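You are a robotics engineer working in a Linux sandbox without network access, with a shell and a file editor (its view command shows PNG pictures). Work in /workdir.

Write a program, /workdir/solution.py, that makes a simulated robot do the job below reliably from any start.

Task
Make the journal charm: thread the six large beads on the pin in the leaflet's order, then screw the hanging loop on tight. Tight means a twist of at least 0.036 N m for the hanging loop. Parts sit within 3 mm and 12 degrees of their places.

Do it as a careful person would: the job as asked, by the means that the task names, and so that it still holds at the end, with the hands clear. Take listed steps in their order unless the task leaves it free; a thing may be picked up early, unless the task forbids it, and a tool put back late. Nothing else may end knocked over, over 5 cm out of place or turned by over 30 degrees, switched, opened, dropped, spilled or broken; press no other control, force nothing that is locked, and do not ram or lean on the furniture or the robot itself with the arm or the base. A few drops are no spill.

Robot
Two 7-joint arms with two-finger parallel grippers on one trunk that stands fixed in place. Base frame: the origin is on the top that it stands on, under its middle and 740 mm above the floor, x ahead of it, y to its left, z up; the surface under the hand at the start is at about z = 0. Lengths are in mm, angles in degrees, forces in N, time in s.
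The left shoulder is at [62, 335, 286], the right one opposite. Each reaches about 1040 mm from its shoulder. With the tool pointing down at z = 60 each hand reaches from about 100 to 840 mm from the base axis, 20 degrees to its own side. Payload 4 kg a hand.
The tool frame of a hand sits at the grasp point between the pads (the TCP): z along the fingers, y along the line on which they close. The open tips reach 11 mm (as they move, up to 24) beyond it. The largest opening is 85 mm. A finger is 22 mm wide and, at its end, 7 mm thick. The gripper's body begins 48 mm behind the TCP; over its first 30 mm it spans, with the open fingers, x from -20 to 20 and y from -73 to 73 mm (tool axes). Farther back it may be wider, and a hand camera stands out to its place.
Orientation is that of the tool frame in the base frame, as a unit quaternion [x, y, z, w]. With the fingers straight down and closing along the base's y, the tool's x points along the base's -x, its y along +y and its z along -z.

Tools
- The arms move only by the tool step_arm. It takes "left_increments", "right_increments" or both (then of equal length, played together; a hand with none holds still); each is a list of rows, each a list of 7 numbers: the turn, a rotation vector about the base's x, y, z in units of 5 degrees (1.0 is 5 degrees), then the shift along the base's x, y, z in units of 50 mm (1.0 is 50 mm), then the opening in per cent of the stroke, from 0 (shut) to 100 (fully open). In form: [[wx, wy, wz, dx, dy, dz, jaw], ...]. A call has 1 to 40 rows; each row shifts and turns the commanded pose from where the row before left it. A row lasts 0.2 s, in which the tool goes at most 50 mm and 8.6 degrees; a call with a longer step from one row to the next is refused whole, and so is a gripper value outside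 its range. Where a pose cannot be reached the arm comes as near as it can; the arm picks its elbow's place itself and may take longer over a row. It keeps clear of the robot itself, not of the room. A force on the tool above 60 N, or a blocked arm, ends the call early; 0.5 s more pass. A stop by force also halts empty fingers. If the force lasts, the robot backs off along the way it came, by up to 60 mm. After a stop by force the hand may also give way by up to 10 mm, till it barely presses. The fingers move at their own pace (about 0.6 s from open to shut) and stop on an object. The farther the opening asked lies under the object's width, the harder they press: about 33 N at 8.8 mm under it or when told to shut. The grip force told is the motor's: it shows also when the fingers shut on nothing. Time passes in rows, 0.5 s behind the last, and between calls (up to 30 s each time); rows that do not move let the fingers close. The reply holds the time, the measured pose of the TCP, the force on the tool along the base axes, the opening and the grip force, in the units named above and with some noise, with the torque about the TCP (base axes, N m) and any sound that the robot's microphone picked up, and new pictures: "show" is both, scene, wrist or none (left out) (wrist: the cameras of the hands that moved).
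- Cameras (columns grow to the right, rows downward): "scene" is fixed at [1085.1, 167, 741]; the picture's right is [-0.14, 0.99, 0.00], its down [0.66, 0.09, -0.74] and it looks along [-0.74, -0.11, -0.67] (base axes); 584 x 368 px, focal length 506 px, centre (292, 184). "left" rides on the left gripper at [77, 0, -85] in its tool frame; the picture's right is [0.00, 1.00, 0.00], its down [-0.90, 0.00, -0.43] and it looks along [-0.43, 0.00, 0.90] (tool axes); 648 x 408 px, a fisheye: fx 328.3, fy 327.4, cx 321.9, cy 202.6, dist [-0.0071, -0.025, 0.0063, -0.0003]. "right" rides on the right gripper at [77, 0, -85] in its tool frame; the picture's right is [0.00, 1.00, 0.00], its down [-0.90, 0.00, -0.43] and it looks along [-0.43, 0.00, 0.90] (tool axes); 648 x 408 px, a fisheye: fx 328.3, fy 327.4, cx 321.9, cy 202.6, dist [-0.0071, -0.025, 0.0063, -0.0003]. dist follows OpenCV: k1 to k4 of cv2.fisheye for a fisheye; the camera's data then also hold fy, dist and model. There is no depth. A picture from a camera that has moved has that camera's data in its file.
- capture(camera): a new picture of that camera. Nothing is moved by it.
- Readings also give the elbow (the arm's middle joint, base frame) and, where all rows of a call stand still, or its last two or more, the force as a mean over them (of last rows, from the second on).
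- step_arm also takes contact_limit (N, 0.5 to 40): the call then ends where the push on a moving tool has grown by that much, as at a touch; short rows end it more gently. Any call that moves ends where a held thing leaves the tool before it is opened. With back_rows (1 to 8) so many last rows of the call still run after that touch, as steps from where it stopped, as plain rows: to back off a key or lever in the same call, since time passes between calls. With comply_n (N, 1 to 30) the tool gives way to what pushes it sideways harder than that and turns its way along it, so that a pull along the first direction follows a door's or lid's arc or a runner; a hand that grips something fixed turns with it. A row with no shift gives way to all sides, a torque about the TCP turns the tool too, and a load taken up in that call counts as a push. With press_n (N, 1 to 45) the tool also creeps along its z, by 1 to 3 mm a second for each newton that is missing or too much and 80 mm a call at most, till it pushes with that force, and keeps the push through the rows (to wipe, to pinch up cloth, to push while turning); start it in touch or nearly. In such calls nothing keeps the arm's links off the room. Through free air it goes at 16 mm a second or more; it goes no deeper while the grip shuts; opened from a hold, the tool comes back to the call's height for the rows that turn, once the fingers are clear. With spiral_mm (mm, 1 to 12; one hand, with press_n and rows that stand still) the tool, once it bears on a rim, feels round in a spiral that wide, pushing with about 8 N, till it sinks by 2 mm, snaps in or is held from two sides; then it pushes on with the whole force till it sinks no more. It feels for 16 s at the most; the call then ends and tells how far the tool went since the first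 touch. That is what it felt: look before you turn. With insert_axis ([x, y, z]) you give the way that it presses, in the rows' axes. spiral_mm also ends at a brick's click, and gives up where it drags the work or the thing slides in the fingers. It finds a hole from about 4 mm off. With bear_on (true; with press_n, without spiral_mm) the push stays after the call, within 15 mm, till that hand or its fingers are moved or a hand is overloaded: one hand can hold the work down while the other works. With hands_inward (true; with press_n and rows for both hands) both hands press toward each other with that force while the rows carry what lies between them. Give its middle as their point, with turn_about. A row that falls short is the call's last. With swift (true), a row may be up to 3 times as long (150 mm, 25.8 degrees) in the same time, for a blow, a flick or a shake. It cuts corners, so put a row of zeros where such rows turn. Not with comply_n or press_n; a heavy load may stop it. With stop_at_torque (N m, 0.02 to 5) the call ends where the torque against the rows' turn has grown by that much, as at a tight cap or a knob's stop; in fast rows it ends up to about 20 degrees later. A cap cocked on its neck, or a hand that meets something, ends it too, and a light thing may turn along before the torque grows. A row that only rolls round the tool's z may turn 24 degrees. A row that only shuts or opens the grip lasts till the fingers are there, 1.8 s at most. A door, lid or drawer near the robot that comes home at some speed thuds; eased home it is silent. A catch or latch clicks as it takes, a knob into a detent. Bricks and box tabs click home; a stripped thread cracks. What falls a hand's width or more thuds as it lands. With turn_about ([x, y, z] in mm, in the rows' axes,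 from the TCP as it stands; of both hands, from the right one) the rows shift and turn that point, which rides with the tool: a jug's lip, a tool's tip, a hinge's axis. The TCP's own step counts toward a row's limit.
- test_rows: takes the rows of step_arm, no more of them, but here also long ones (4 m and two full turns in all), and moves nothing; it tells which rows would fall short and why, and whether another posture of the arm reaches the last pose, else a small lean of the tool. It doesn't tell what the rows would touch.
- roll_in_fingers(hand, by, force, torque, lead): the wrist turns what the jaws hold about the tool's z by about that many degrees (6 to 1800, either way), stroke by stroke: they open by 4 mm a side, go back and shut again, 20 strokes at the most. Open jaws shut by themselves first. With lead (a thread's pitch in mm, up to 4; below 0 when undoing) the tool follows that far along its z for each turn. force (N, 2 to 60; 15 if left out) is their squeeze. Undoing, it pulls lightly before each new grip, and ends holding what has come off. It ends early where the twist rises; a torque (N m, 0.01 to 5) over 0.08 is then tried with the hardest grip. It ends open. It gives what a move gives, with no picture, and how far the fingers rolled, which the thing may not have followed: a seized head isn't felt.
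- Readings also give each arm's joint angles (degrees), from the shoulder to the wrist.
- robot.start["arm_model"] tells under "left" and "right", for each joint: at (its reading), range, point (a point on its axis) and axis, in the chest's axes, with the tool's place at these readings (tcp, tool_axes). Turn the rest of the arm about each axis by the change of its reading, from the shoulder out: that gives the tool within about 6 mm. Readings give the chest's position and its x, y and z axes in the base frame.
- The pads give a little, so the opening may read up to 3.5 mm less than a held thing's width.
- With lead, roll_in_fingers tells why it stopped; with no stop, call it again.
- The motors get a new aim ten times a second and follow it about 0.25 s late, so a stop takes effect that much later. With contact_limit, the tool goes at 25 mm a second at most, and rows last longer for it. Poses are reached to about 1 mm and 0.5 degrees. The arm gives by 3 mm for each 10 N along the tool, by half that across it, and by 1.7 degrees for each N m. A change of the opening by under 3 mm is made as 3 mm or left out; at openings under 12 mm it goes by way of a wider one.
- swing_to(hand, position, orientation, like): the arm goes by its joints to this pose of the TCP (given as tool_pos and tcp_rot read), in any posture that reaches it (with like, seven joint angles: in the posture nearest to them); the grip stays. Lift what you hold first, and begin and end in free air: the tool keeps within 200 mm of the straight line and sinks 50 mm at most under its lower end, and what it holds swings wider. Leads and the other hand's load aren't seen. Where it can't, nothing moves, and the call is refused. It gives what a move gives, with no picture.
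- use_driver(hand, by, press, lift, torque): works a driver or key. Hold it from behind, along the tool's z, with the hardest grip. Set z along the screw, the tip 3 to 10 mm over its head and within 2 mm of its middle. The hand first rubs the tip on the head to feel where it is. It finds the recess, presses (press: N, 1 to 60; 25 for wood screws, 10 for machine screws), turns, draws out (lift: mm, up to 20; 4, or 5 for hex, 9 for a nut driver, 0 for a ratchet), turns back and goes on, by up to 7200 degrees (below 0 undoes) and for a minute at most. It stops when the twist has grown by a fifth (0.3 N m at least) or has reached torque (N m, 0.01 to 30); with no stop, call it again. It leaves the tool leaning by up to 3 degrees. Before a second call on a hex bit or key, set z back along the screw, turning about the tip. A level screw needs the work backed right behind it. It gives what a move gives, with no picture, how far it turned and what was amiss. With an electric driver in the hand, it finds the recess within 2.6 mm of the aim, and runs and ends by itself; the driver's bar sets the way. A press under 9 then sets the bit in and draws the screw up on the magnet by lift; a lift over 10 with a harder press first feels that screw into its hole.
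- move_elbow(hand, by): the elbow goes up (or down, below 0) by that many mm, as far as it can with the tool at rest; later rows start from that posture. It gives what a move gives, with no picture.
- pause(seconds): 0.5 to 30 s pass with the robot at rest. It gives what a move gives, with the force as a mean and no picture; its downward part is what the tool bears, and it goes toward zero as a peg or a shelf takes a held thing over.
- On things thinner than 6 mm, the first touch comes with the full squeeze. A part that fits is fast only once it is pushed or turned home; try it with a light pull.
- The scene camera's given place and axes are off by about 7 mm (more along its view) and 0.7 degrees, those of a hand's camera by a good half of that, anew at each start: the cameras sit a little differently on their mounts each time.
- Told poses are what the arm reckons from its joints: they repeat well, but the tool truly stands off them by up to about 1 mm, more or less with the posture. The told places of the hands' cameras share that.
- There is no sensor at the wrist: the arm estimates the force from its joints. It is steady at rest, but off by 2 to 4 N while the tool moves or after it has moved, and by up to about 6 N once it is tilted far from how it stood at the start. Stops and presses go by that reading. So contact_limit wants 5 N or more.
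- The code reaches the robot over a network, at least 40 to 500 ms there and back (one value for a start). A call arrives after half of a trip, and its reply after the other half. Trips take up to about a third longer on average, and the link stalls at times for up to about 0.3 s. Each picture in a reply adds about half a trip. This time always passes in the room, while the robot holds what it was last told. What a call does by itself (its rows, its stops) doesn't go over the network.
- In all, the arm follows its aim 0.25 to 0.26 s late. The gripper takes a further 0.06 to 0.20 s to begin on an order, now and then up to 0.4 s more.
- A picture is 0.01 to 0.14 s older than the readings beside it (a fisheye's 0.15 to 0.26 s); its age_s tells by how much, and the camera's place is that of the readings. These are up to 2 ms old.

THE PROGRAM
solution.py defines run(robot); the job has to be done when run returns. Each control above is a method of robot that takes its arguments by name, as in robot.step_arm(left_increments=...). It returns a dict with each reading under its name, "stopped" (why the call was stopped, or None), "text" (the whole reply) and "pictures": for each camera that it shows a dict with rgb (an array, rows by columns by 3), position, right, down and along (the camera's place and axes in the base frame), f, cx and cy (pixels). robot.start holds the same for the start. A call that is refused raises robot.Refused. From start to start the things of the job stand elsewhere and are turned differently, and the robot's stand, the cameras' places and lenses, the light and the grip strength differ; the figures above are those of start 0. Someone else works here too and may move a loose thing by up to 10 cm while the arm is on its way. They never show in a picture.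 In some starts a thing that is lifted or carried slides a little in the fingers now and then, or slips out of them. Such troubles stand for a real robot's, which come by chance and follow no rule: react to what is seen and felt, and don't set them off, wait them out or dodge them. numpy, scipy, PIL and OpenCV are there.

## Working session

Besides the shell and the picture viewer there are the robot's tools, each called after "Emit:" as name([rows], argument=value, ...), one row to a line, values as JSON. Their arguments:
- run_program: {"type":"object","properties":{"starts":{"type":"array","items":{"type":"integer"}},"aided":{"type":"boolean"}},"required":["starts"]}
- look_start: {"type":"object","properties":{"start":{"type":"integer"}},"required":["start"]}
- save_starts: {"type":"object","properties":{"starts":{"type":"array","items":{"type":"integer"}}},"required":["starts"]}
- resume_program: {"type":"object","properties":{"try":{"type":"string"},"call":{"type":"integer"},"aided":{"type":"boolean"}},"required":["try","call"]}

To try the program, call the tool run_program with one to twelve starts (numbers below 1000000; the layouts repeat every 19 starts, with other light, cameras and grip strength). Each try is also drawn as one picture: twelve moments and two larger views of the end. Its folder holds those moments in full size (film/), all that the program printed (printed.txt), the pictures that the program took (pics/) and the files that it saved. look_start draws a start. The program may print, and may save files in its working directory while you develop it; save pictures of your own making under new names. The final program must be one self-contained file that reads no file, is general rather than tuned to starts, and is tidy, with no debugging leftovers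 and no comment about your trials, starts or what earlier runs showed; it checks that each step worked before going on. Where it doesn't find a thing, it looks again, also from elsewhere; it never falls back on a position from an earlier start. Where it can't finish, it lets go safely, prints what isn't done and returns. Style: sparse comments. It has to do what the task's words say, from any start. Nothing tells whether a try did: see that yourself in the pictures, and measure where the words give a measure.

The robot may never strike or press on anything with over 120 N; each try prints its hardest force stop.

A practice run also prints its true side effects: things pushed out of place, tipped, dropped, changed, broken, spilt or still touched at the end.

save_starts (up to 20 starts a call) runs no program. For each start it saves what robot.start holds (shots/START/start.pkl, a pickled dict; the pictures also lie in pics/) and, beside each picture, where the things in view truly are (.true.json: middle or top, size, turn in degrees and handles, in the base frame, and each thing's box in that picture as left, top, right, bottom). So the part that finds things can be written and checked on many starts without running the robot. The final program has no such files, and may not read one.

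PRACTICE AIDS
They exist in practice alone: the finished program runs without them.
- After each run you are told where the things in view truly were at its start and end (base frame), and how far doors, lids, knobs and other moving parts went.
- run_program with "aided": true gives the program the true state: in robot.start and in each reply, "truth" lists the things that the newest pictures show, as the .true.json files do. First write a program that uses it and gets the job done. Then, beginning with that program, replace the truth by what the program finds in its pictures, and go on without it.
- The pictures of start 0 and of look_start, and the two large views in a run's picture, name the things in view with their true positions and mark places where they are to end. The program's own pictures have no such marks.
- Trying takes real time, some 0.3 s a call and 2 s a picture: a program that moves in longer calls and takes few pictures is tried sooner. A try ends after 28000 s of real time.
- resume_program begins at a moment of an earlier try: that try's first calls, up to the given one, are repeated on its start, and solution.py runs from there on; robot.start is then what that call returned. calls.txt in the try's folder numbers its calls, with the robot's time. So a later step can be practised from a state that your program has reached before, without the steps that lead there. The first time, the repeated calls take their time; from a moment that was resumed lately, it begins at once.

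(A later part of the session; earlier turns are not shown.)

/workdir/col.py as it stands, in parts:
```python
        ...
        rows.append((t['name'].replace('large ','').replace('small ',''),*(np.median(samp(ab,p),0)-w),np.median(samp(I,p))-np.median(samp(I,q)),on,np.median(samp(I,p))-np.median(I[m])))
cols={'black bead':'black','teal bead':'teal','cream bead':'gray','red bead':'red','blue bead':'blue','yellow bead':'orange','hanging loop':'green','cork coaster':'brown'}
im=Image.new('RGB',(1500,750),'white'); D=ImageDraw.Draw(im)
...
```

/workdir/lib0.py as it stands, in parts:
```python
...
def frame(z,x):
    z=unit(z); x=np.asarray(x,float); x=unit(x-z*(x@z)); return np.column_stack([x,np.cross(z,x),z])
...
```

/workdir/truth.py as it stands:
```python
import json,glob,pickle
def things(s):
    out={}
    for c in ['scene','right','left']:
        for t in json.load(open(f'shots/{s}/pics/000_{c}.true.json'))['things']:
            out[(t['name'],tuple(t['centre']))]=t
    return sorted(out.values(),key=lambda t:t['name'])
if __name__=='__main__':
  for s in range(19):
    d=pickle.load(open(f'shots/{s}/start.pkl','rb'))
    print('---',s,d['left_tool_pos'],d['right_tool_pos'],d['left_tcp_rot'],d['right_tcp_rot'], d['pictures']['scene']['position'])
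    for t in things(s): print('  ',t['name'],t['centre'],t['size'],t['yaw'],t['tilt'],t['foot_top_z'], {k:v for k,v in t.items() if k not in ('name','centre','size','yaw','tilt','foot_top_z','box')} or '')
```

View /workdir/pics/m.png

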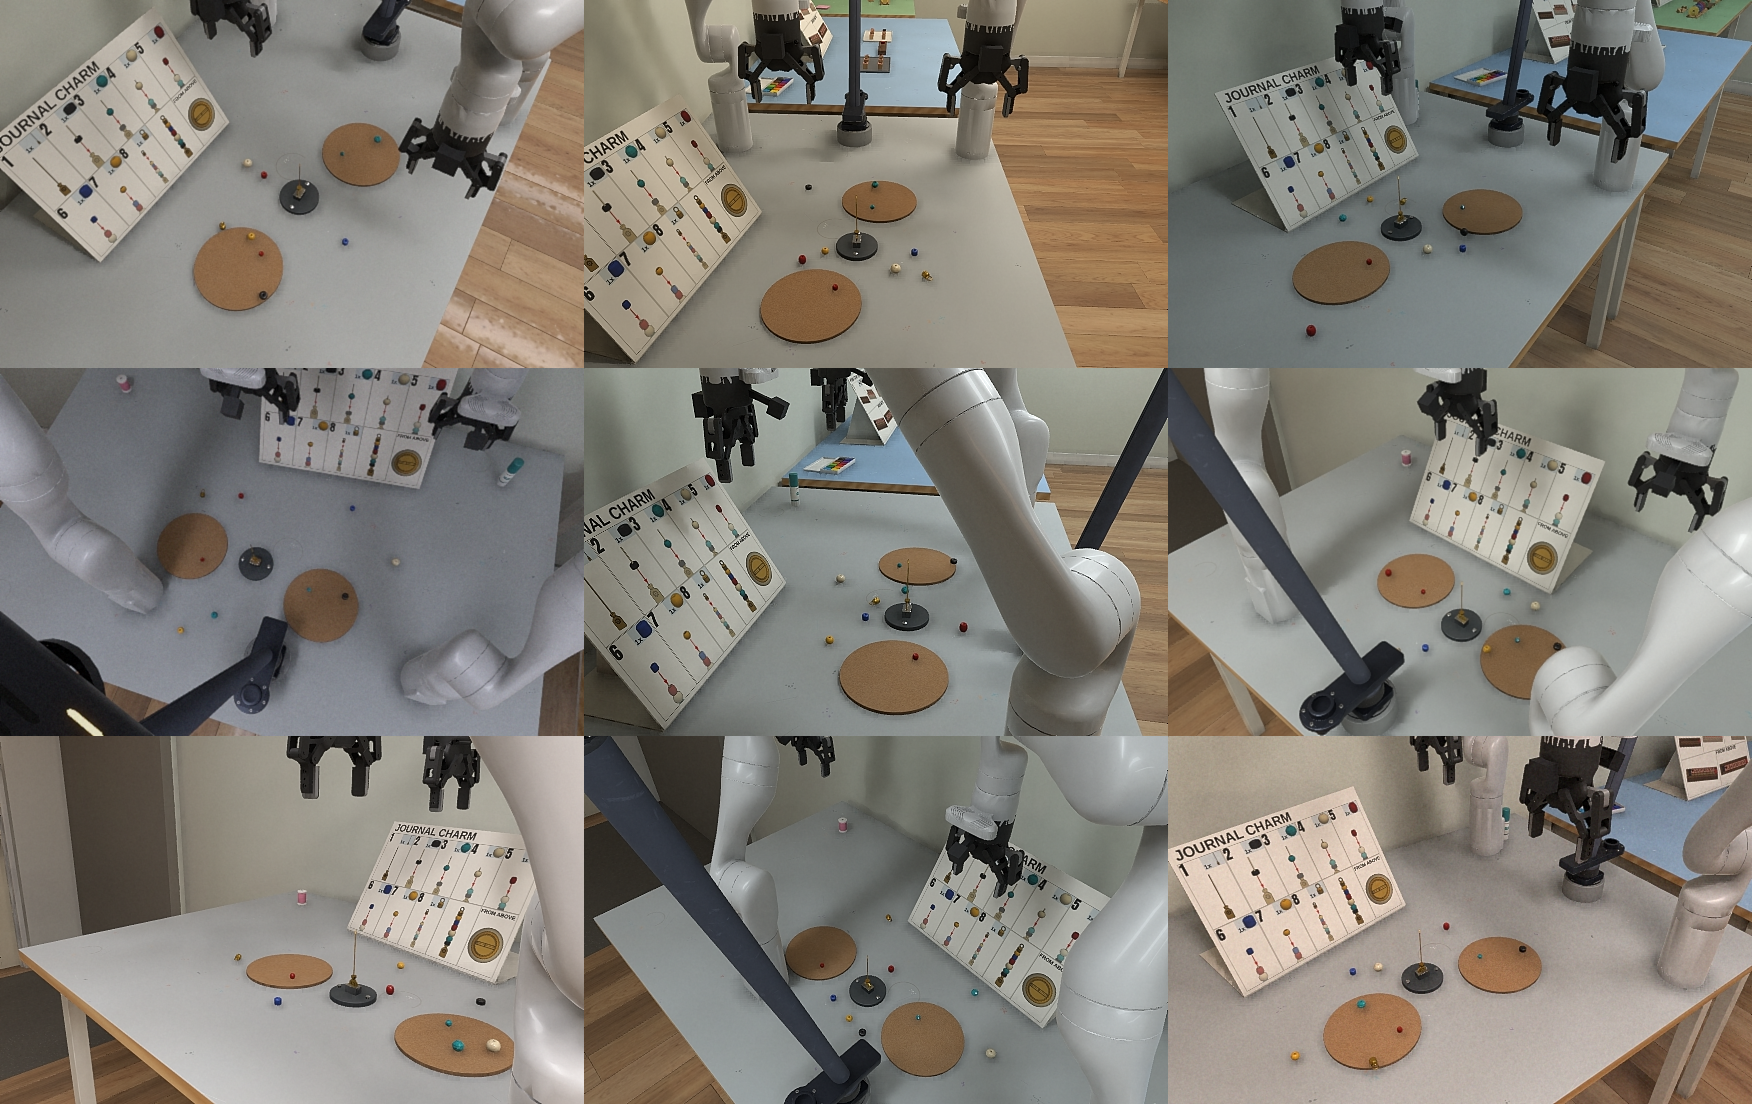

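```bash
mkdir -p /workdir/src && cd /workdir/src && cat > a_base.py <<'E'
"""Journal charm: thread six beads on the pin in the leaflet's order, then screw the loop on."""
import itertools
from dataclasses import dataclass, field

import cv2
import numpy as np
from scipy.optimize import least_squares
from scipy.spatial.transform import Rotation

HANDS = ('right', 'left')
SIDE = {'right': 1, 'left': -1}
UP = np.array([0., 0., 1.])

UPPER_ARM, FOREARM, WRIST = 420.8, 314.3, 309.5
JOINT_MIN = np.array([-175, -126, -175, 2, -175, -117, -175.])
JOINT_MAX = np.array([175, 126, 175, 145, 175, 117, 175.])
STROKE, PAD_HALF = 85., 11.
LENS_PLACE = np.array([77., 0., -85.])
LENS_AXES = Rotation.from_matrix([[0, -.9025, -.4307], [1, 0, 0], [0, -.4307, .9025]]).as_matrix()

PIN_TIP, PIN_COLLAR = 125., 41.
STAND_RADIUS, STAND_TOP = 40., 9.
COASTER_RADIUS, COASTER_TOP = 86.5, 6.
SHEET_HALF, SHEET_DEPTH, SHEET_TOP, SHEET_SLOPE = 210., 193., 265., np.radians(62)


@dataclass(frozen=True)
class Kind:
    name: str
    radius: float
    half: float     # half the length along the hole
    end: float      # radius of the end faces
    tint: tuple     # log(R/G), log(G/B) and log brightness, all against the table


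BEADS = [Kind('black bead', 8., 4.5, 6.2, (.02, -.01, -1.1)),
         Kind('teal bead', 8.5, 7., 4.5, (-.95, -.02, -.4)),
         Kind('cream bead', 9.5, 8., 4., (.08, .15, .1)),
         Kind('red bead', 7.5, 7.5, 4.7, (1.1, .07, -.9)),
         Kind('blue bead', 6.5, 6., 5., (-.22, -.55, -.6)),
         Kind('yellow bead', 7.5, 6., 3.7, (.26, .86, -.3))]
LOOP = Kind('hanging loop', 6., 11.5, 5.5, (.23, .7, -.5))


@dataclass
class Thing:
    kind: Kind
    centre: np.ndarray
    axis: np.ndarray = field(default_factory=UP.copy)
    floor: float = 0.


class Trouble(Exception):
    """A step did not work out; the caller may try it again."""


# ---------------------------------------------------------------- geometry

def norm(v):
    return np.linalg.norm(v, axis=-1)


def unit(v):
    return v / (norm(v)[..., None] + 1e-12)


def vec(*parts):
    return np.stack(np.broadcast_arrays(*parts), -1).astype(float)


def grid(*axes):
    return np.stack(np.meshgrid(*axes, indexing='ij'), -1).reshape(-1, len(axes))


def heading(degrees):
    a = np.radians(degrees)
    return vec(np.cos(a), np.sin(a), 0)


def turn(axis, degrees):
    a = np.radians(degrees)
    j, k = (axis + 1) % 3, (axis + 2) % 3
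    R = np.zeros(np.shape(a) + (3, 3))
    R[..., axis, axis] = 1
    R[..., j, j] = R[..., k, k] = np.cos(a)
    R[..., k, j], R[..., j, k] = np.sin(a), -np.sin(a)
    return R


def apply(R, v):
    return np.einsum('...ij,...j->...i', R, v)


def attitude(yaw, pitch):
    """Fingers down, closing level; a positive pitch raises the camera's side."""
    return turn(2, yaw) @ np.diag([-1., 1., -1.]) @ turn(1, pitch)


def tip_reach(width):
    return np.interp(width, [0, 13, 21, 34, 47, 60, STROKE], [24.3, 24.3, 24.2, 23.3, 21.5, 19, 11])


def shoulder(hand):
    return np.array([60., -330. * SIDE[hand], 285.8])


def forward(hand, q):
    """Elbow, wrist, tool place and tool axes at the joint angles q."""
    s = SIDE[hand]
    R = turn(2, s * q[..., 0]) @ turn(1, q[..., 1])
    elbow = shoulder(hand) + UPPER_ARM * R[..., 2]
    R = R @ turn(2, -s * q[..., 2]) @ turn(1, q[..., 3])
    wrist = elbow + FOREARM * R[..., 2]
    R = R @ turn(2, -s * q[..., 4]) @ turn(1, q[..., 5]) @ turn(2, 180 - s * q[..., 6])
    return elbow, wrist, wrist + WRIST * R[..., 2], R


def inverse(hand, p, R, flipped):
    """Elbow-up joint angles; `flipped` picks the wrist that bends the other way."""
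    s = SIDE[hand]
    d = p - WRIST * R[..., 2] - shoulder(hand)
    cosine = (norm(d) ** 2 - UPPER_ARM ** 2 - FOREARM ** 2) / (2 * UPPER_ARM * FOREARM)
    bend = np.arccos(np.clip(cosine, -1, 1))
    lean = np.arctan2(norm(d[..., :2]), d[..., 2])
    lean = lean - np.arctan2(FOREARM * np.sin(bend), UPPER_ARM + FOREARM * np.cos(bend))
    q1, q2, q4 = np.degrees([np.arctan2(d[..., 1], d[..., 0]), lean, bend])
    M = np.swapaxes(turn(2, q1) @ turn(1, q2 + q4), -1, -2) @ R @ turn(2, 180)
    sign = np.where(flipped, -1, 1)
    q5 = np.degrees(np.arctan2(sign * M[..., 1, 2], sign * M[..., 0, 2]))
    q6 = np.degrees(np.arccos(np.clip(M[..., 2, 2], -1, 1))) * sign
    q7 = np.degrees(np.arctan2(sign * M[..., 2, 1], -sign * M[..., 2, 0]))
    return vec(s * q1, q2, 0, q4, -s * q5, q6, -s * q7)


def joint_room(q):
    """Degrees left to the nearest limit; a stretched elbow counts as one."""
    room = np.minimum(q - JOINT_MIN, JOINT_MAX - q)
    room[..., 3] = np.minimum(2 * (JOINT_MAX[3] - q[..., 3]), q[..., 3] - 15)
    return room.min(-1)


E
cat > b_room.py <<'E'
# ---------------------------------------------------------------- planning

def hand_spheres(width):
    """Rows of x, y, z and radius in the tool frame."""
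    tip, half = tip_reach(width), width / 2
    rows = [(0, 0, z, 46) for z in (-115, -155, -200, -250)]
    rows += [(77, 0, -92, 26), (45, 0, -108, 20), (0, 0, -66, 20)]
    for s in (-1, 1):
        rows += [(x, s * (half + y), tip - 1.5, 1.5) for x in (-9.5, 0, 9.5) for y in (1.5, 5.5)]
        rows += [(x, s * (half + 5), tip - 10, 5) for x in (-6.5, 6.5)]
        rows += [(x, s * (half + 8), tip - 24, 8) for x in (-5, 5)]
        rows += [(0, s * (half + 19), tip - 44, 17), (0, s * 50, -58, 23), (0, s * 30, -88, 34),
                 (55, s * 25, -175, 28)]
    return np.array(rows, float)


def capsule_distance(points, a, b):
    a, b = np.asarray(a, np.float32), np.asarray(b, np.float32)
    d, along = points - a, b - a
    t = np.clip(d @ along / (along @ along), 0, 1)
    return norm(d - t[..., None] * along)


@dataclass
class Leaflet:
    foot: np.ndarray    # middle of the front edge
    facing: float       # degrees

    def face_point(self, across, up):
        front = heading(self.facing)
        slope = np.sin(SHEET_SLOPE) * UP - np.cos(SHEET_SLOPE) * front
        return self.foot + across[..., None] * np.cross(UP, front) + up[..., None] * slope

    def distance(self, points):
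        front = heading(self.facing)
        d = points - self.foot
        ahead, z = d @ front, d[..., 2]
        return np.maximum.reduce([abs(d @ np.cross(UP, front)) - SHEET_HALF, z - SHEET_TOP,
                                  ahead * np.sin(SHEET_SLOPE) + z * np.cos(SHEET_SLOPE),
                                  ahead, -ahead - SHEET_DEPTH])

    def wall_distance(self, points):
        back = -heading(90 * round(self.facing / 90))
        limit = max(self.foot @ back + SHEET_DEPTH - 10, 415)
        return limit - points @ back


class Room:
    """What is known to stand on the table, and collision-free motion among it."""

    def __init__(self):
        self.leaflet = None
        self.pin = None
        self.stack = []
        self.capped = False
        self.coasters = []
        self.things = {}
        self.clutter = []
        self.joints = {}

    def stack_top(self):
        return PIN_COLLAR + sum(2 * kind.half for kind in self.stack)

    def floor_at(self, point):
        if any(norm(point[:2] - c) < COASTER_RADIUS for c in self.coasters):
            return COASTER_TOP
        on_stand = self.pin is not None and norm(point[:2] - self.pin) < STAND_RADIUS
        return STAND_TOP if on_stand else 0.

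    def posts(self, skip):
        """Upright cylinders as (xy, radius, top)."""
        posts = [(c, COASTER_RADIUS + 1, COASTER_TOP) for c in self.coasters]
        posts += [(c[:2], 8, c[2] + 6) for c in self.clutter]
        for kind, thing in self.things.items():
            size = max(kind.radius, kind.half) + 2
            if kind is not skip:
                posts.append((thing.centre[:2], size, thing.centre[2] + size))
        if self.pin is not None:
            posts += [(self.pin, STAND_RADIUS + 1, STAND_TOP + 1), (self.pin, 30, 26),
                      (self.pin, 10, self.stack_top() - 1.5), (self.pin, 2, PIN_TIP)]
            if self.capped and skip is not LOOP:
                posts.append((self.pin, 8, PIN_TIP + 21))
        return posts

    def clearance(self, hand, q, width, skip=None, table=True):
        """Least distance of the arm at each posture from all that is around it."""
        elbow, wrist, p, R = forward(hand, q)
        spheres = hand_spheres(width)
        t = np.linspace(0, 1, 6)[:, None]
        points = np.concatenate([
            p[:, None] + spheres[:, :3] @ np.swapaxes(R, 1, 2),
            elbow[:, None] + t * (wrist - elbow)[:, None],
            shoulder(hand) + t[2:5] * (elbow - shoulder(hand))[:, None]], 1).astype(np.float32)
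        radii = np.r_[spheres[:, 3], np.full(9, 56)]
        z = points[..., 2]

        other = HANDS[hand == HANDS[0]]
        elbow, wrist, p, R = forward(other, self.joints[other])
        capsules = [(shoulder(other) * [1, 1, 0], shoulder(other), 58), (shoulder(other), elbow, 62),
                    (elbow, wrist, 62), (wrist, p - 60 * R[:, 2], 95),
                    ((0, 0, 0), (0, 0, 50), 55), ((-80, 0, 95), (60, 0, 95), 38), ((0, 0, 100), (-170, 0, 900), 32)]
        gaps = [capsule_distance(points, a, b) - r for a, b, r in capsules]
        own = capsule_distance(points, shoulder(hand) * [1, 1, 0], shoulder(hand)) - 58
        gaps.append(np.where(np.arange(len(radii)) < len(spheres), own, np.inf))
        gaps.append(np.where(radii > 15, z - 8, z if table else np.inf))
        if self.leaflet is None:
            gaps.append(np.where(points[..., 0] > 150, z - SHEET_TOP, np.inf))
            gaps += [points[..., 1] + 425, 720 - points[..., 0]]
        else:
            gaps += [self.leaflet.distance(points) - 6, self.leaflet.wall_distance(points)]
        for xy, radius, top in self.posts(skip):
            out, over = norm(points[..., :2] - np.float32(xy)) - radius, z - top
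            gaps.append(np.hypot(np.maximum(out, 0), np.maximum(over, 0)) + np.minimum(np.maximum(out, over), 0))
        return (np.minimum.reduce(gaps) - radii).min(1)

    def rate(self, hand, places, axes, width, margin, skip=None):
        """Best posture and its cost for runs of poses: places (n, steps, 3), axes (n, 3, 3)."""
        q = inverse(hand, places[None], axes[None, :, None], np.array([False, True])[:, None, None])
        room = joint_room(q).min(-1)
        ok = (room > 5) & (abs(np.diff(q, axis=2)).max((2, 3), initial=0) < 50)
        gap = np.full(ok.shape, -np.inf)
        if ok.any():
            gap[ok] = self.clearance(hand, q[ok].reshape(-1, 7), width, skip, table=margin > 2) \
                .reshape(-1, places.shape[1]).min(1)
        first = q[:, :, 0]
        cost = (.4 * np.maximum(25 - room, 0) + 2 * np.maximum(margin + 5 - gap, 0)
                + .2 * np.maximum(20 - abs(q[..., 5]).min(-1), 0) + .02 * abs(first[..., 4]))
        cost[gap < margin] = np.inf
        best = cost.argmin(0), np.arange(len(places))
        return first[best], cost[best]

    def path(self, hand, start, goal, width):
        """Postures to swing through, lifted over whatever is in the way."""
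        def lifted(q):
            _, _, p, R = forward(hand, q)
            ways = inverse(hand, p + np.array([40, 90, 150, 230, 320])[:, None] * UP, R, q[5] < 0)
            return [q] + list(ways[joint_room(ways) > 2])

        def free(a, b):
            key = a.tobytes(), b.tobytes()
            if key not in known:
                t = np.linspace(0, 1, int(abs(b - a).max() / 1.2) + 2)[:, None]
                known[key] = self.clearance(hand, a + t * (b - a), width).min() >= margin
            return known[key]

        known = {}
        ends = self.clearance(hand, np.array([start, goal]), width).min()
        between = [np.array([(start[0] + goal[0]) / 2, q2, 0, 90 - q2, 0, 90, (start[6] + goal[6]) / 2])
                   for q2 in (15, -10)]
        routes = [[start, a, *via, b, goal] for a in lifted(start) for b in lifted(goal)
                  for via in [[]] + [[q] for q in between]]
        routes.sort(key=lambda r: norm(np.diff(r, axis=0)[:, :6]).sum())
        for margin in (min(25, ends - 1), min(10, ends - 3)):
            for route in routes:
                legs = [(a, b) for a, b in zip(route, route[1:]) if a is not b]
                if all(free(a, b) for a, b in legs):
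                    return [a + (b - a) * t for a, b in legs
                            for t in np.linspace(0, 1, int(abs(b - a)[:6].max() / 60) + 2)[1:]]
            known.clear()
        raise Trouble('no free way for the %s arm' % hand)

    def viewpoint(self, target, distances, width, hands=HANDS, yaws=range(0, 360, 15), pitches=(0, 13, 25)):
        """A hand and posture from which the target is in the open part of the picture."""
        yaw, pitch, far = grid(yaws, pitches, distances).T
        R = attitude(yaw, pitch)
        p = target - apply(R, LENS_PLACE + far[:, None] * unit(np.array([-.24, 0, 1])))
        found = []
        for hand in hands:
            q, cost = self.rate(hand, p[:, None], R, width, 18)
            cost += .15 * abs(far - distances[0]) + .05 * abs(pitch - pitches[0])
            cost += .03 * norm((q - self.joints[hand]) * [1, 1, 1, 1, 1, 1, .3])
            if self.leaflet is not None:
                lens = p + R @ LENS_PLACE
                sight = target + np.linspace(0, 1, 12)[:, None, None] * (lens - target)
                cost += 30 * (self.leaflet.distance(sight).min(0) < 0)
            found.append((cost.min(), hand, q[cost.argmin()]))
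        cost, hand, q = min(found, key=lambda f: f[0])
        if not np.isfinite(cost):
            raise Trouble('no place to look from')
        return hand, q

    def threading_poses(self, hand, kind, held, pitch, yaws=np.arange(0, 360, 15.)):
        """Postures and costs, by yaw, for a thing at `held` in the tool frame above the pin."""
        R = attitude(yaws, pitch)
        over = np.r_[self.pin, PIN_TIP + kind.half] - R @ held
        depth = 4 if kind is LOOP else 2 * kind.half + 4
        places = over[:, None] + np.array([[0, 0, HOVER], [0, 0, -depth]])
        return self.rate(hand, places, R, 2 * kind.radius + 8, .3)

    def grips(self, thing, hands=HANDS, thread=True):
        """The best way to take a thing so that it can then be held with its hole upright."""
        kind, upright = thing.kind, abs(thing.axis[2]) > np.cos(np.radians(4))
        if upright or not thread:
            yaws = np.arange(0, 360, 7.5)
        else:
            yaws = np.degrees(np.arctan2(thing.axis[1], thing.axis[0])) + np.array([0, 180])
        yaw, pitch, slide, gap, lift = grid(yaws, (0, 15, -15, 30, -30), (0, 3, -3, 6, -6), (7, 3.5), (0, 5.5)).T
        R = attitude(yaw, pitch)
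        sin, cos = np.sin(np.radians(pitch)), np.cos(np.radians(pitch))
        rise = thing.centre[2] - thing.floor - (1.2 + lift)
        if kind is LOOP and upright:
            rise -= 1.5
        # The centre lies `deep` behind the finger's end; a leaning finger holds it nearer to its low corner.
        inset = np.where(pitch == 0, PAD_HALF, np.minimum(rise / (abs(sin) + cos), PAD_HALF))
        x = np.where(pitch == 0, slide, -np.sign(pitch) * (PAD_HALF - inset))
        deep = (rise - inset * abs(sin)) / cos
        held = vec(x, 0, tip_reach(2 * kind.radius) - deep)
        p = thing.centre - apply(R, held)
        axis = apply(np.swapaxes(R, 1, 2), thing.axis)
        tilt = np.degrees(np.arctan2(axis[:, 0], -axis[:, 2]))
        if kind is not LOOP:
            tilt = (tilt + 70) % 180 - 70
        base = .35 * abs(pitch) + .7 * abs(slide) + 2 * (gap < 5) + 8 * np.maximum(3.2 - deep, 0)
        base += .25 * np.maximum(-tilt, 0) + 4 * (lift > 0)
        base[(deep < 1.2) | ((pitch != 0) & (slide != 0))] = np.inf
        best = Grip(np.inf)
        steps = np.array([0, 12, 35, 70])[:, None] * UP
        for level in np.unique(np.ceil(base[np.isfinite(base)] / 3)):
            if 3 * (level - 1) > best.cost:
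                break
            for hand, opening in itertools.product(hands, (7, 3.5)):
                chosen = np.flatnonzero((np.ceil(base / 3) == level) & (gap == opening))
                if not len(chosen):
                    continue
                width = 2 * (kind.radius + opening)
                q, cost = self.rate(hand, p[chosen, None] + steps, R[chosen], width, .3, kind)
                cost += base[chosen] + .02 * norm((q - self.joints[hand]) * [1, 1, 1, 1, 1, 1, .3])
                for n in np.argsort(cost)[:3]:
                    i = chosen[n]
                    if cost[n] < best.cost:
                        later = self.threading_poses(hand, kind, held[i], tilt[i])[1].min() if thread else 0
                        if cost[n] + later < best.cost:
                            best = Grip(cost[n] + later, hand, p[i], R[i], q[n, 5] < 0, width, held[i], tilt[i])
        return best


@dataclass
class Grip:
    cost: float
    hand: str = None
    place: np.ndarray = None
    axes: np.ndarray = None
    flipped: bool = False
    width: float = 0.
    held: np.ndarray = None     # the thing's centre in the tool frame
    pitch: float = 0.           # the tool's pitch that stands the hole upright


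HOVER = 22.

E
cd .. && cat > tplan.py <<'E'
import pickle,time,sys
exec(open('src/a_base.py').read()+open('src/b_room.py').read())
from truth import things
np.set_printoptions(precision=1,suppress=True,linewidth=170)
def park(h): return inverse(h,np.array([300,-310*SIDE[h],400.]),attitude(-90*SIDE[h],0),False)
def mkroom(T):
    r=Room(); r.joints={h:park(h) for h in HANDS}
    for t in T:
        c=np.array(t['centre']); n=t['name']
        if n=='leaflet':
            f=t['yaw']-90; r.leaflet=Leaflet(np.r_[c[:2],0]+96.5*heading(f),f)
        elif n=='charm pin': r.pin=c[:2]
        elif 'cork' in n: r.coasters.append(c[:2])
        elif 'small' in n: r.clutter.append(c)
        else:
            for k in BEADS+[LOOP]:
                if k.name in n:
                    tl=np.radians(t['tilt']); r.things[k]=Thing(k,c,np.cos(tl)*UP+np.sin(tl)*heading(t['yaw']-90),6. if c[2]>10 and t['foot_top_z'][0]>3 else 0.)
    return r
if __name__=='__main__':
  for s in range(19):
    d=pickle.load(open(f'shots/{s}/start.pkl','rb'))
    if s<3:
      for h in HANDS:
        e,w,p,R=forward(h,np.array(d[h+'_joint angles'])); print(p-d[h+'_tool_pos'],e-d[h+'_elbow'],Rotation.from_matrix(R@Rotation.from_quat(d[h+'_tcp_rot']).as_matrix().T).as_rotvec(degrees=True),park(h))
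    r=mkroom(things(s)); print('--',s)
    for k in BEADS+[LOOP]:
        if k not in r.things: continue
        t0=time.time(); th=r.things[k]; g=r.grips(th)
        if g.hand:
            q=inverse(g.hand,g.place,g.axes,g.flipped); qq,c=r.threading_poses(g.hand,k,g.held,g.pitch)
            if g.cost>6 or k is LOOP: print(k.name,th.centre,'%.1f'%g.cost,g.hand,g.width,g.held,'tilt %.0f'%g.pitch,q,'place %.1f'%c.min(),np.isfinite(c).sum(),qq[c.argmin()],'%.2fs'%(time.time()-t0))
        else: print(k.name,th.centre,'NONE',time.time()-t0)
        del r.things[k]; r.stack.append(k)
E
python tplan.py
```

```text
[ 6.7  1.7 -2.8] [ 2.9  7.1 -1.9] [-0.   0.  -0.1] [  4.8 -10.    0.   98.3  -0.   91.7  85.2]
[ 1.8  0.3 -0.4] [-1.3 -5.7 -0.4] [-0.   0.1 -0.1] [  4.8 -10.    0.   98.3   0.   91.7  85.2]
-- 0
blue bead [383. 174.  12.] 8.9 left 27.0 [ 0.   0.  19.5] tilt 0 [ 25.8  34.7   0.  123.    0.   22.3  86.7] place 0.0 23 [ 32.9  35.7   0.   81.9   0.   62.4 147.1] 0.31s
hanging loop [539. -65.   6.] 5.3 right 26.0 [ 0.   0.  19.5] tilt 90 [ 29.   50.2   0.   84.3  -0.   45.5 -66. ] place 3.4 5 [ 73.5  63.7   0.  113.8 -73.5 -89.3   2.4] 0.05s
[ 7.1  1.5 -3. ] [ 3.7  6.5 -1.8] [-0.   0.1 -0.1] [  4.8 -10.    0.   98.3  -0.   91.7  85.2]
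[12.7 -1.1 -8.1] [ 9.8 -5.2 -4. ] [ 0.1 -0.   0. ] [  4.8 -10.    0.   98.3   0.   91.7  85.2]
-- 1
black bead [724.  95.  11.] 14.2 left 30.0 [-7.9  0.  21.2] tilt 15 [19.1 59.2  0.  63.3 -1.3 42.5  4.2] place 0.0 22 [33.4 27.4  0.  99.   1.4 38.6 -4.4] 0.23s
teal bead [285. 125.  13.] 8.6 right 31.0 [ 0.   0.  18.4] tilt 0 [63.7 45.9  0.  93.3 -0.  40.8 86.3] place 0.0 23 [ 40.4  42.6   0.   68.5  -0.   68.8 139.6] 0.34s
yellow bead [632.  10.  12.] 8.8 left 29.0 [ 0.   0.  19.5] tilt 0 [29.2 62.6  0.  53.7  0.  63.8 83.3] place 0.0 23 [ 32.9  35.7   0.   81.9   0.   62.4 147.1] 0.27s
hanging loop [639. -55.  11.] 8.2 right 26.0 [ 6.  0. 16.] tilt 0 [25.2 60.1  0.  60.4 -0.  59.6 27.3] place 0.0 23 [ 40.1  43.2   0.   67.1  -0.   69.8 139.9] 0.27s
[ 5.3  2.4 -2.7] [ 1.7  6.6 -1.3] [0.1 0.  0.1] [  4.8 -10.    0.   98.3  -0.   91.7  85.2]
[ 7.6  0.7 -3.5] [ 6.3 -4.7 -1.8] [-0.   0.1 -0. ] [  4.8 -10.    0.   98.3   0.   91.7  85.2]
-- 2
teal bead [271.  71.  13.] 8.6 right 31.0 [ 0.   0.  18.4] tilt 0 [ 62.2  41.3   0.  104.8  -0.   33.9  87.8] place 0.0 23 [ 40.4  42.6   0.   68.5  -0.   68.8 139.6] 0.34s
hanging loop [586. 182.   6.] 5.3 left 26.0 [ 0.   0.  19.5] tilt 90 [ 15.7  50.1   0.   84.5   0.   45.4 -49.7] place 3.5 9 [ -5.3  63.7   0.  120.1  80.3 -90.6   3.8] 0.03s
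-- 3
black bead [443. 162.   8.] 11.5 left 30.0 [-6.   0.  17.5] tilt 90 [ 23.3  39.8   0.  110.8   0.   29.3 -26.3] place 1.6 8 [ -5.   63.9   0.  120.   80.  -90.7   3.8] 0.08s
red bead [798. 116.   8.] 8.6 left 29.0 [-5.4  0.  18.7] tilt 15 [16.3 69.3  0.  40.8  0.4 54.9 -1.5] place 0.0 22 [33.5 27.2  0.  99.4  1.4 38.5 -4.5] 0.04s
hanging loop [419. -17.   6.] 5.3 left 26.0 [ 0.   0.  19.5] tilt 90 [ 44.   45.8   0.   95.2   0.   39.  116. ] place 3.5 8 [ -5.3  63.7   0.  120.1  80.3 -90.6   3.8] 0.03s
-- 4
hanging loop [711. 105.  12.] 14.6 left 26.0 [-3.   0.  19.5] tilt 90 [  18.9   67.8    0.    41.5    0.    70.7 -151.9] place 1.6 9 [ -5.3  63.3   0.  120.3  80.3 -90.6   3.5] 0.04s
-- 5
cream bead [ 305. -217.    8.] 7.7 left 33.0 [-5.4  0.  18.7] tilt 15 [65.6 48.5  0.  90.9 -1.1 25.7  2.8] place 0.3 17 [ 45.7  13.5   0.  121.3 -12.8  56.5 142.5] 0.31s
hanging loop [346. 294.   6.] 10.7 left 26.0 [-3.   0.  19.5] tilt 90 [  6.9  32.1   0.  135.5   0.   12.3 -26.9] place 2.6 7 [ 128.7   65.     0.   131.  -127.6  -80.1  -12.7] 0.05s
-- 6
black bead [ 178. -280.   11.] 14.6 left 30.0 [-7.9  0.  21.2] tilt 15 [78.6 50.1  0.  85.3 -2.1 29.7  5.6] place 0.0 22 [ 63.5  16.7   0.  116.7   1.7  31.6  -4.8] 0.24s
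hanging loop [325. -86.   6.] 16.3 left 26.0 [-6.   0.  19.5] tilt 90 [  56.8   45.1    0.    97.     0.    37.9 -108.8] place 1.9 4 [ 12.5  64.9   0.  132.5  92.4 -89.3  17.4] 0.08s
-- 7
hanging loop [ 521. -135.    6.] 5.1 right 26.0 [ 0.   0.  19.5] tilt 90 [ 22.9  45.9   0.   95.   -0.   39.2 -10.9] place 3.4 5 [ 73.5  63.7   0.  113.8 -73.5 -89.3   2.4] 0.02s
-- 8
black bead [ 324. -182.   11.] 10.3 right 30.0 [ 0.   0.  20.5] tilt 0 [ 29.3  31.6   0.  133.2  -0.   15.2  83.2] place 0.0 23 [ 59.4  19.6   0.  110.   -0.   50.3 120.6] 0.24s
red bead [265. 219.  14.] 13.9 right 29.0 [-5.4  0.  18.7] tilt 15 [69.8 46.7  0.  93.7  1.5 24.6 -3.6] place 0.0 22 [ 59.3  11.6   0.  124.2  -0.4  29.3   1. ] 0.17s
yellow bead [232. -81.  12.] 8.9 left 29.0 [ 0.   0.  19.5] tilt 0 [ 67.3  40.7   0.  106.3   0.   33.   82.7] place 0.0 23 [ 59.4  19.6   0.  110.    0.   50.4 120.6] 0.19s
hanging loop [120.  50.   6.] 6.6 right 26.0 [ 0.   0.  19.5] tilt 90 [ 81.   37.2   0.  118.3  -0.   24.5 -50. ] place 4.2 3 [  7.1  63.7   0.  119.  112.8 -89.    2.5] 0.02s
-- 9
red bead [691. 125.  14.] 8.8 left 29.0 [ 0.   0.  17.5] tilt 0 [18.  63.8  0.  50.7  0.  65.5 87. ] place 0.0 23 [ 32.9  35.7   0.   81.9   0.   62.4 147.1] 0.15s
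blue bead [328. 223.   6.] 6.4 left 27.0 [ 0.   0.  19.5] tilt 0 [ 21.8  32.1   0.  136.    0.   12.   83.2] place 0.0 23 [ 32.9  35.7   0.   81.9   0.   62.4 147.1] 0.23s
hanging loop [299.  24.  12.] 12.8 left 26.0 [ 0.   0.  19.5] tilt 90 [ 52.   36.6   0.  117.5   0.   25.9  -5. ] place 3.5 8 [ -5.3  63.7   0.  120.1  80.3 -90.6   3.8] 0.04s
-- 10
teal bead [517. 153.  13.] 8.3 left 31.0 [ 0.   0.  18.4] tilt 0 [21.2 44.3  0.  97.1  0.  38.6 83.8] place 0.0 23 [ 32.9  35.7   0.   81.9   0.   62.4 147.1] 0.22s
hanging loop [709. -97.   6.] 7.0 right 26.0 [-3.   0.  19.5] tilt 90 [ 20.   68.7   0.   40.6  -0.   70.7 108. ] place 1.5 5 [ 73.5  63.2   0.  114.  -73.5 -89.2   2.7] 0.02s
-- 11
teal bead [276.  83.  13.] 8.6 right 31.0 [ 0.   0.  18.4] tilt 0 [ 62.4  42.4   0.  102.1  -0.   35.5  87.6] place 0.0 23 [ 40.4  42.6   0.   68.5  -0.   68.8 139.6] 0.22s
cream bead [241.  49.  14.] 8.5 right 33.0 [ 0.   0.  17.4] tilt 0 [ 64.5  38.8   0.  111.4  -0.   29.8  85.5] place 0.0 23 [ 40.4  42.6   0.   68.5  -0.   68.8 139.6] 0.21s
hanging loop [784.  85.   6.] 21.4 left 26.0 [ 7.5  0.  20.8] tilt 60 [  10.1   64.8    0.    57.9  -33.5   40.5 -111.5] place 7.9 13 [  3.3  55.8   0.   75.  -50.7  88.1 137.4] 0.02s
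-- 12
cream bead [ 273. -137.    8.] 6.7 right 33.0 [ 0.   0.  17.4] tilt 0 [ 42.2  32.    0.  136.2  -0.   11.8  85.3] place 0.0 23 [ 73.2  33.    0.   87.   -0.   60.1 106.8] 0.24s
hanging loop [407. 278.   6.] 27.4 left 26.0 [ 7.5  0.  20.8] tilt 60 [ 34.7  41.3   0.  125.5  58.   35.1  22.8] place 9.7 9 [ -4.1  37.9   0.  125.  143.7 -73.4 -11.6] 0.05s
-- 13
red bead [576. 226.  14.] 8.5 left 29.0 [ 0.   0.  17.5] tilt 0 [11.4 47.6  0.  89.1  0.  43.3 86.1] place 0.0 23 [ 31.1  27.7   0.   96.6   0.   55.7 148.9] 0.12s
hanging loop [546.  10.   6.] 5.3 right 26.0 [ 0.   0.  19.5] tilt 90 [ 35.   55.    0.   72.8  -0.   52.3 122. ] place 3.6 5 [ 81.8  64.2   0.  106.5 -81.9 -88.7   9.1] 0.02s
-- 14
red bead [251. 262.  14.] 13.9 right 29.0 [-5.4  0.  18.7] tilt 15 [71.7 50.   0.  85.5 -1.7 29.6  4.7] place 0.0 22 [ 63.5  16.5   0.  117.    1.7  31.5  -4.8] 0.16s
yellow bead [154. 320.   6.] 19.6 right 22.0 [-7.5  0.  20.8] tilt 30 [ 72.9  52.3   0.   89.6 -54.1  23.2  87.4] place 0.4 19 [  77.4   39.1    0.    83.5   20.    81.  -144.7] 0.14s
hanging loop [252. 112.  12.] 35.3 right 26.0 [ 0.   0.  19.5] tilt -90 [66.5 43.7  0.  98.8 -0.  37.5  3.5] place 3.4 3 [ 14.8  63.6   0.  117.3 -74.8  89.8   0.9] 0.04s
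-- 15
black bead [281.  97.  11.] 8.7 right 30.0 [ 0.   0.  20.5] tilt 0 [62.6 43.6  0.  99.1 -0.  37.4 87.4] place 0.0 23 [ 40.4  42.7   0.   68.6  -0.   68.8 139.6] 0.20s
yellow bead [776.  89.   6.] 7.4 left 29.0 [-7.1  0.  20.4] tilt 15 [18.2 67.2  0.  45.8 -1.4 52.1  5.1] place 0.0 22 [33.4 27.3  0.  99.1  1.4 38.7 -4.4] 0.03s
hanging loop [676. 185.  12.] 5.6 left 26.0 [ 0.   0.  19.5] tilt 90 [ 13.2  59.3   0.   61.1   0.   59.5 -95.2] place 3.5 9 [ -5.3  63.7   0.  120.1  80.3 -90.6   3.8] 0.02s
-- 16
teal bead [201.   2.   8.] NONE 0.04567241668701172
hanging loop [445.  44.   6.] 5.9 left 26.0 [ 0.   0.  19.5] tilt 90 [ 36.6  44.1   0.   99.4   0.   36.4 114.4] place 4.2 3 [  7.1  63.7   0.  119.  112.8 -89.    2.5] 0.02s
-- 17
cream bead [349. -92.  14.] 8.3 left 33.0 [ 0.   0.  17.4] tilt 0 [55.6 46.2  0.  92.4  0.  41.3 86.9] place 0.0 23 [ 32.9  35.7   0.   81.9   0.   62.4 147.1] 0.22s
hanging loop [ 569. -122.    6.] 5.3 right 26.0 [ 0.   0.  19.5] tilt 90 [ 22.2  50.4   0.   83.7  -0.   45.9 -97.2] place 3.4 5 [ 73.5  63.7   0.  113.8 -73.5 -89.3   2.4] 0.03s
-- 18
teal bead [300. 171.  13.] 6.1 left 31.0 [ 0.   0.  18.4] tilt 0 [ 33.5  30.9   0.  135.9   0.   13.2  86.5] place 0.0 22 [ 40.   26.3   0.   98.8   0.   54.8 140. ] 0.21s
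hanging loop [289.  -9.   6.] 6.0 left 26.0 [ 0.   0.  19.5] tilt 90 [ 56.   38.8   0.  113.6   0.   27.5 -45. ] place 3.9 7 [ -7.4  63.9   0.  122.5  97.3 -89.2   6.4] 0.03s
```

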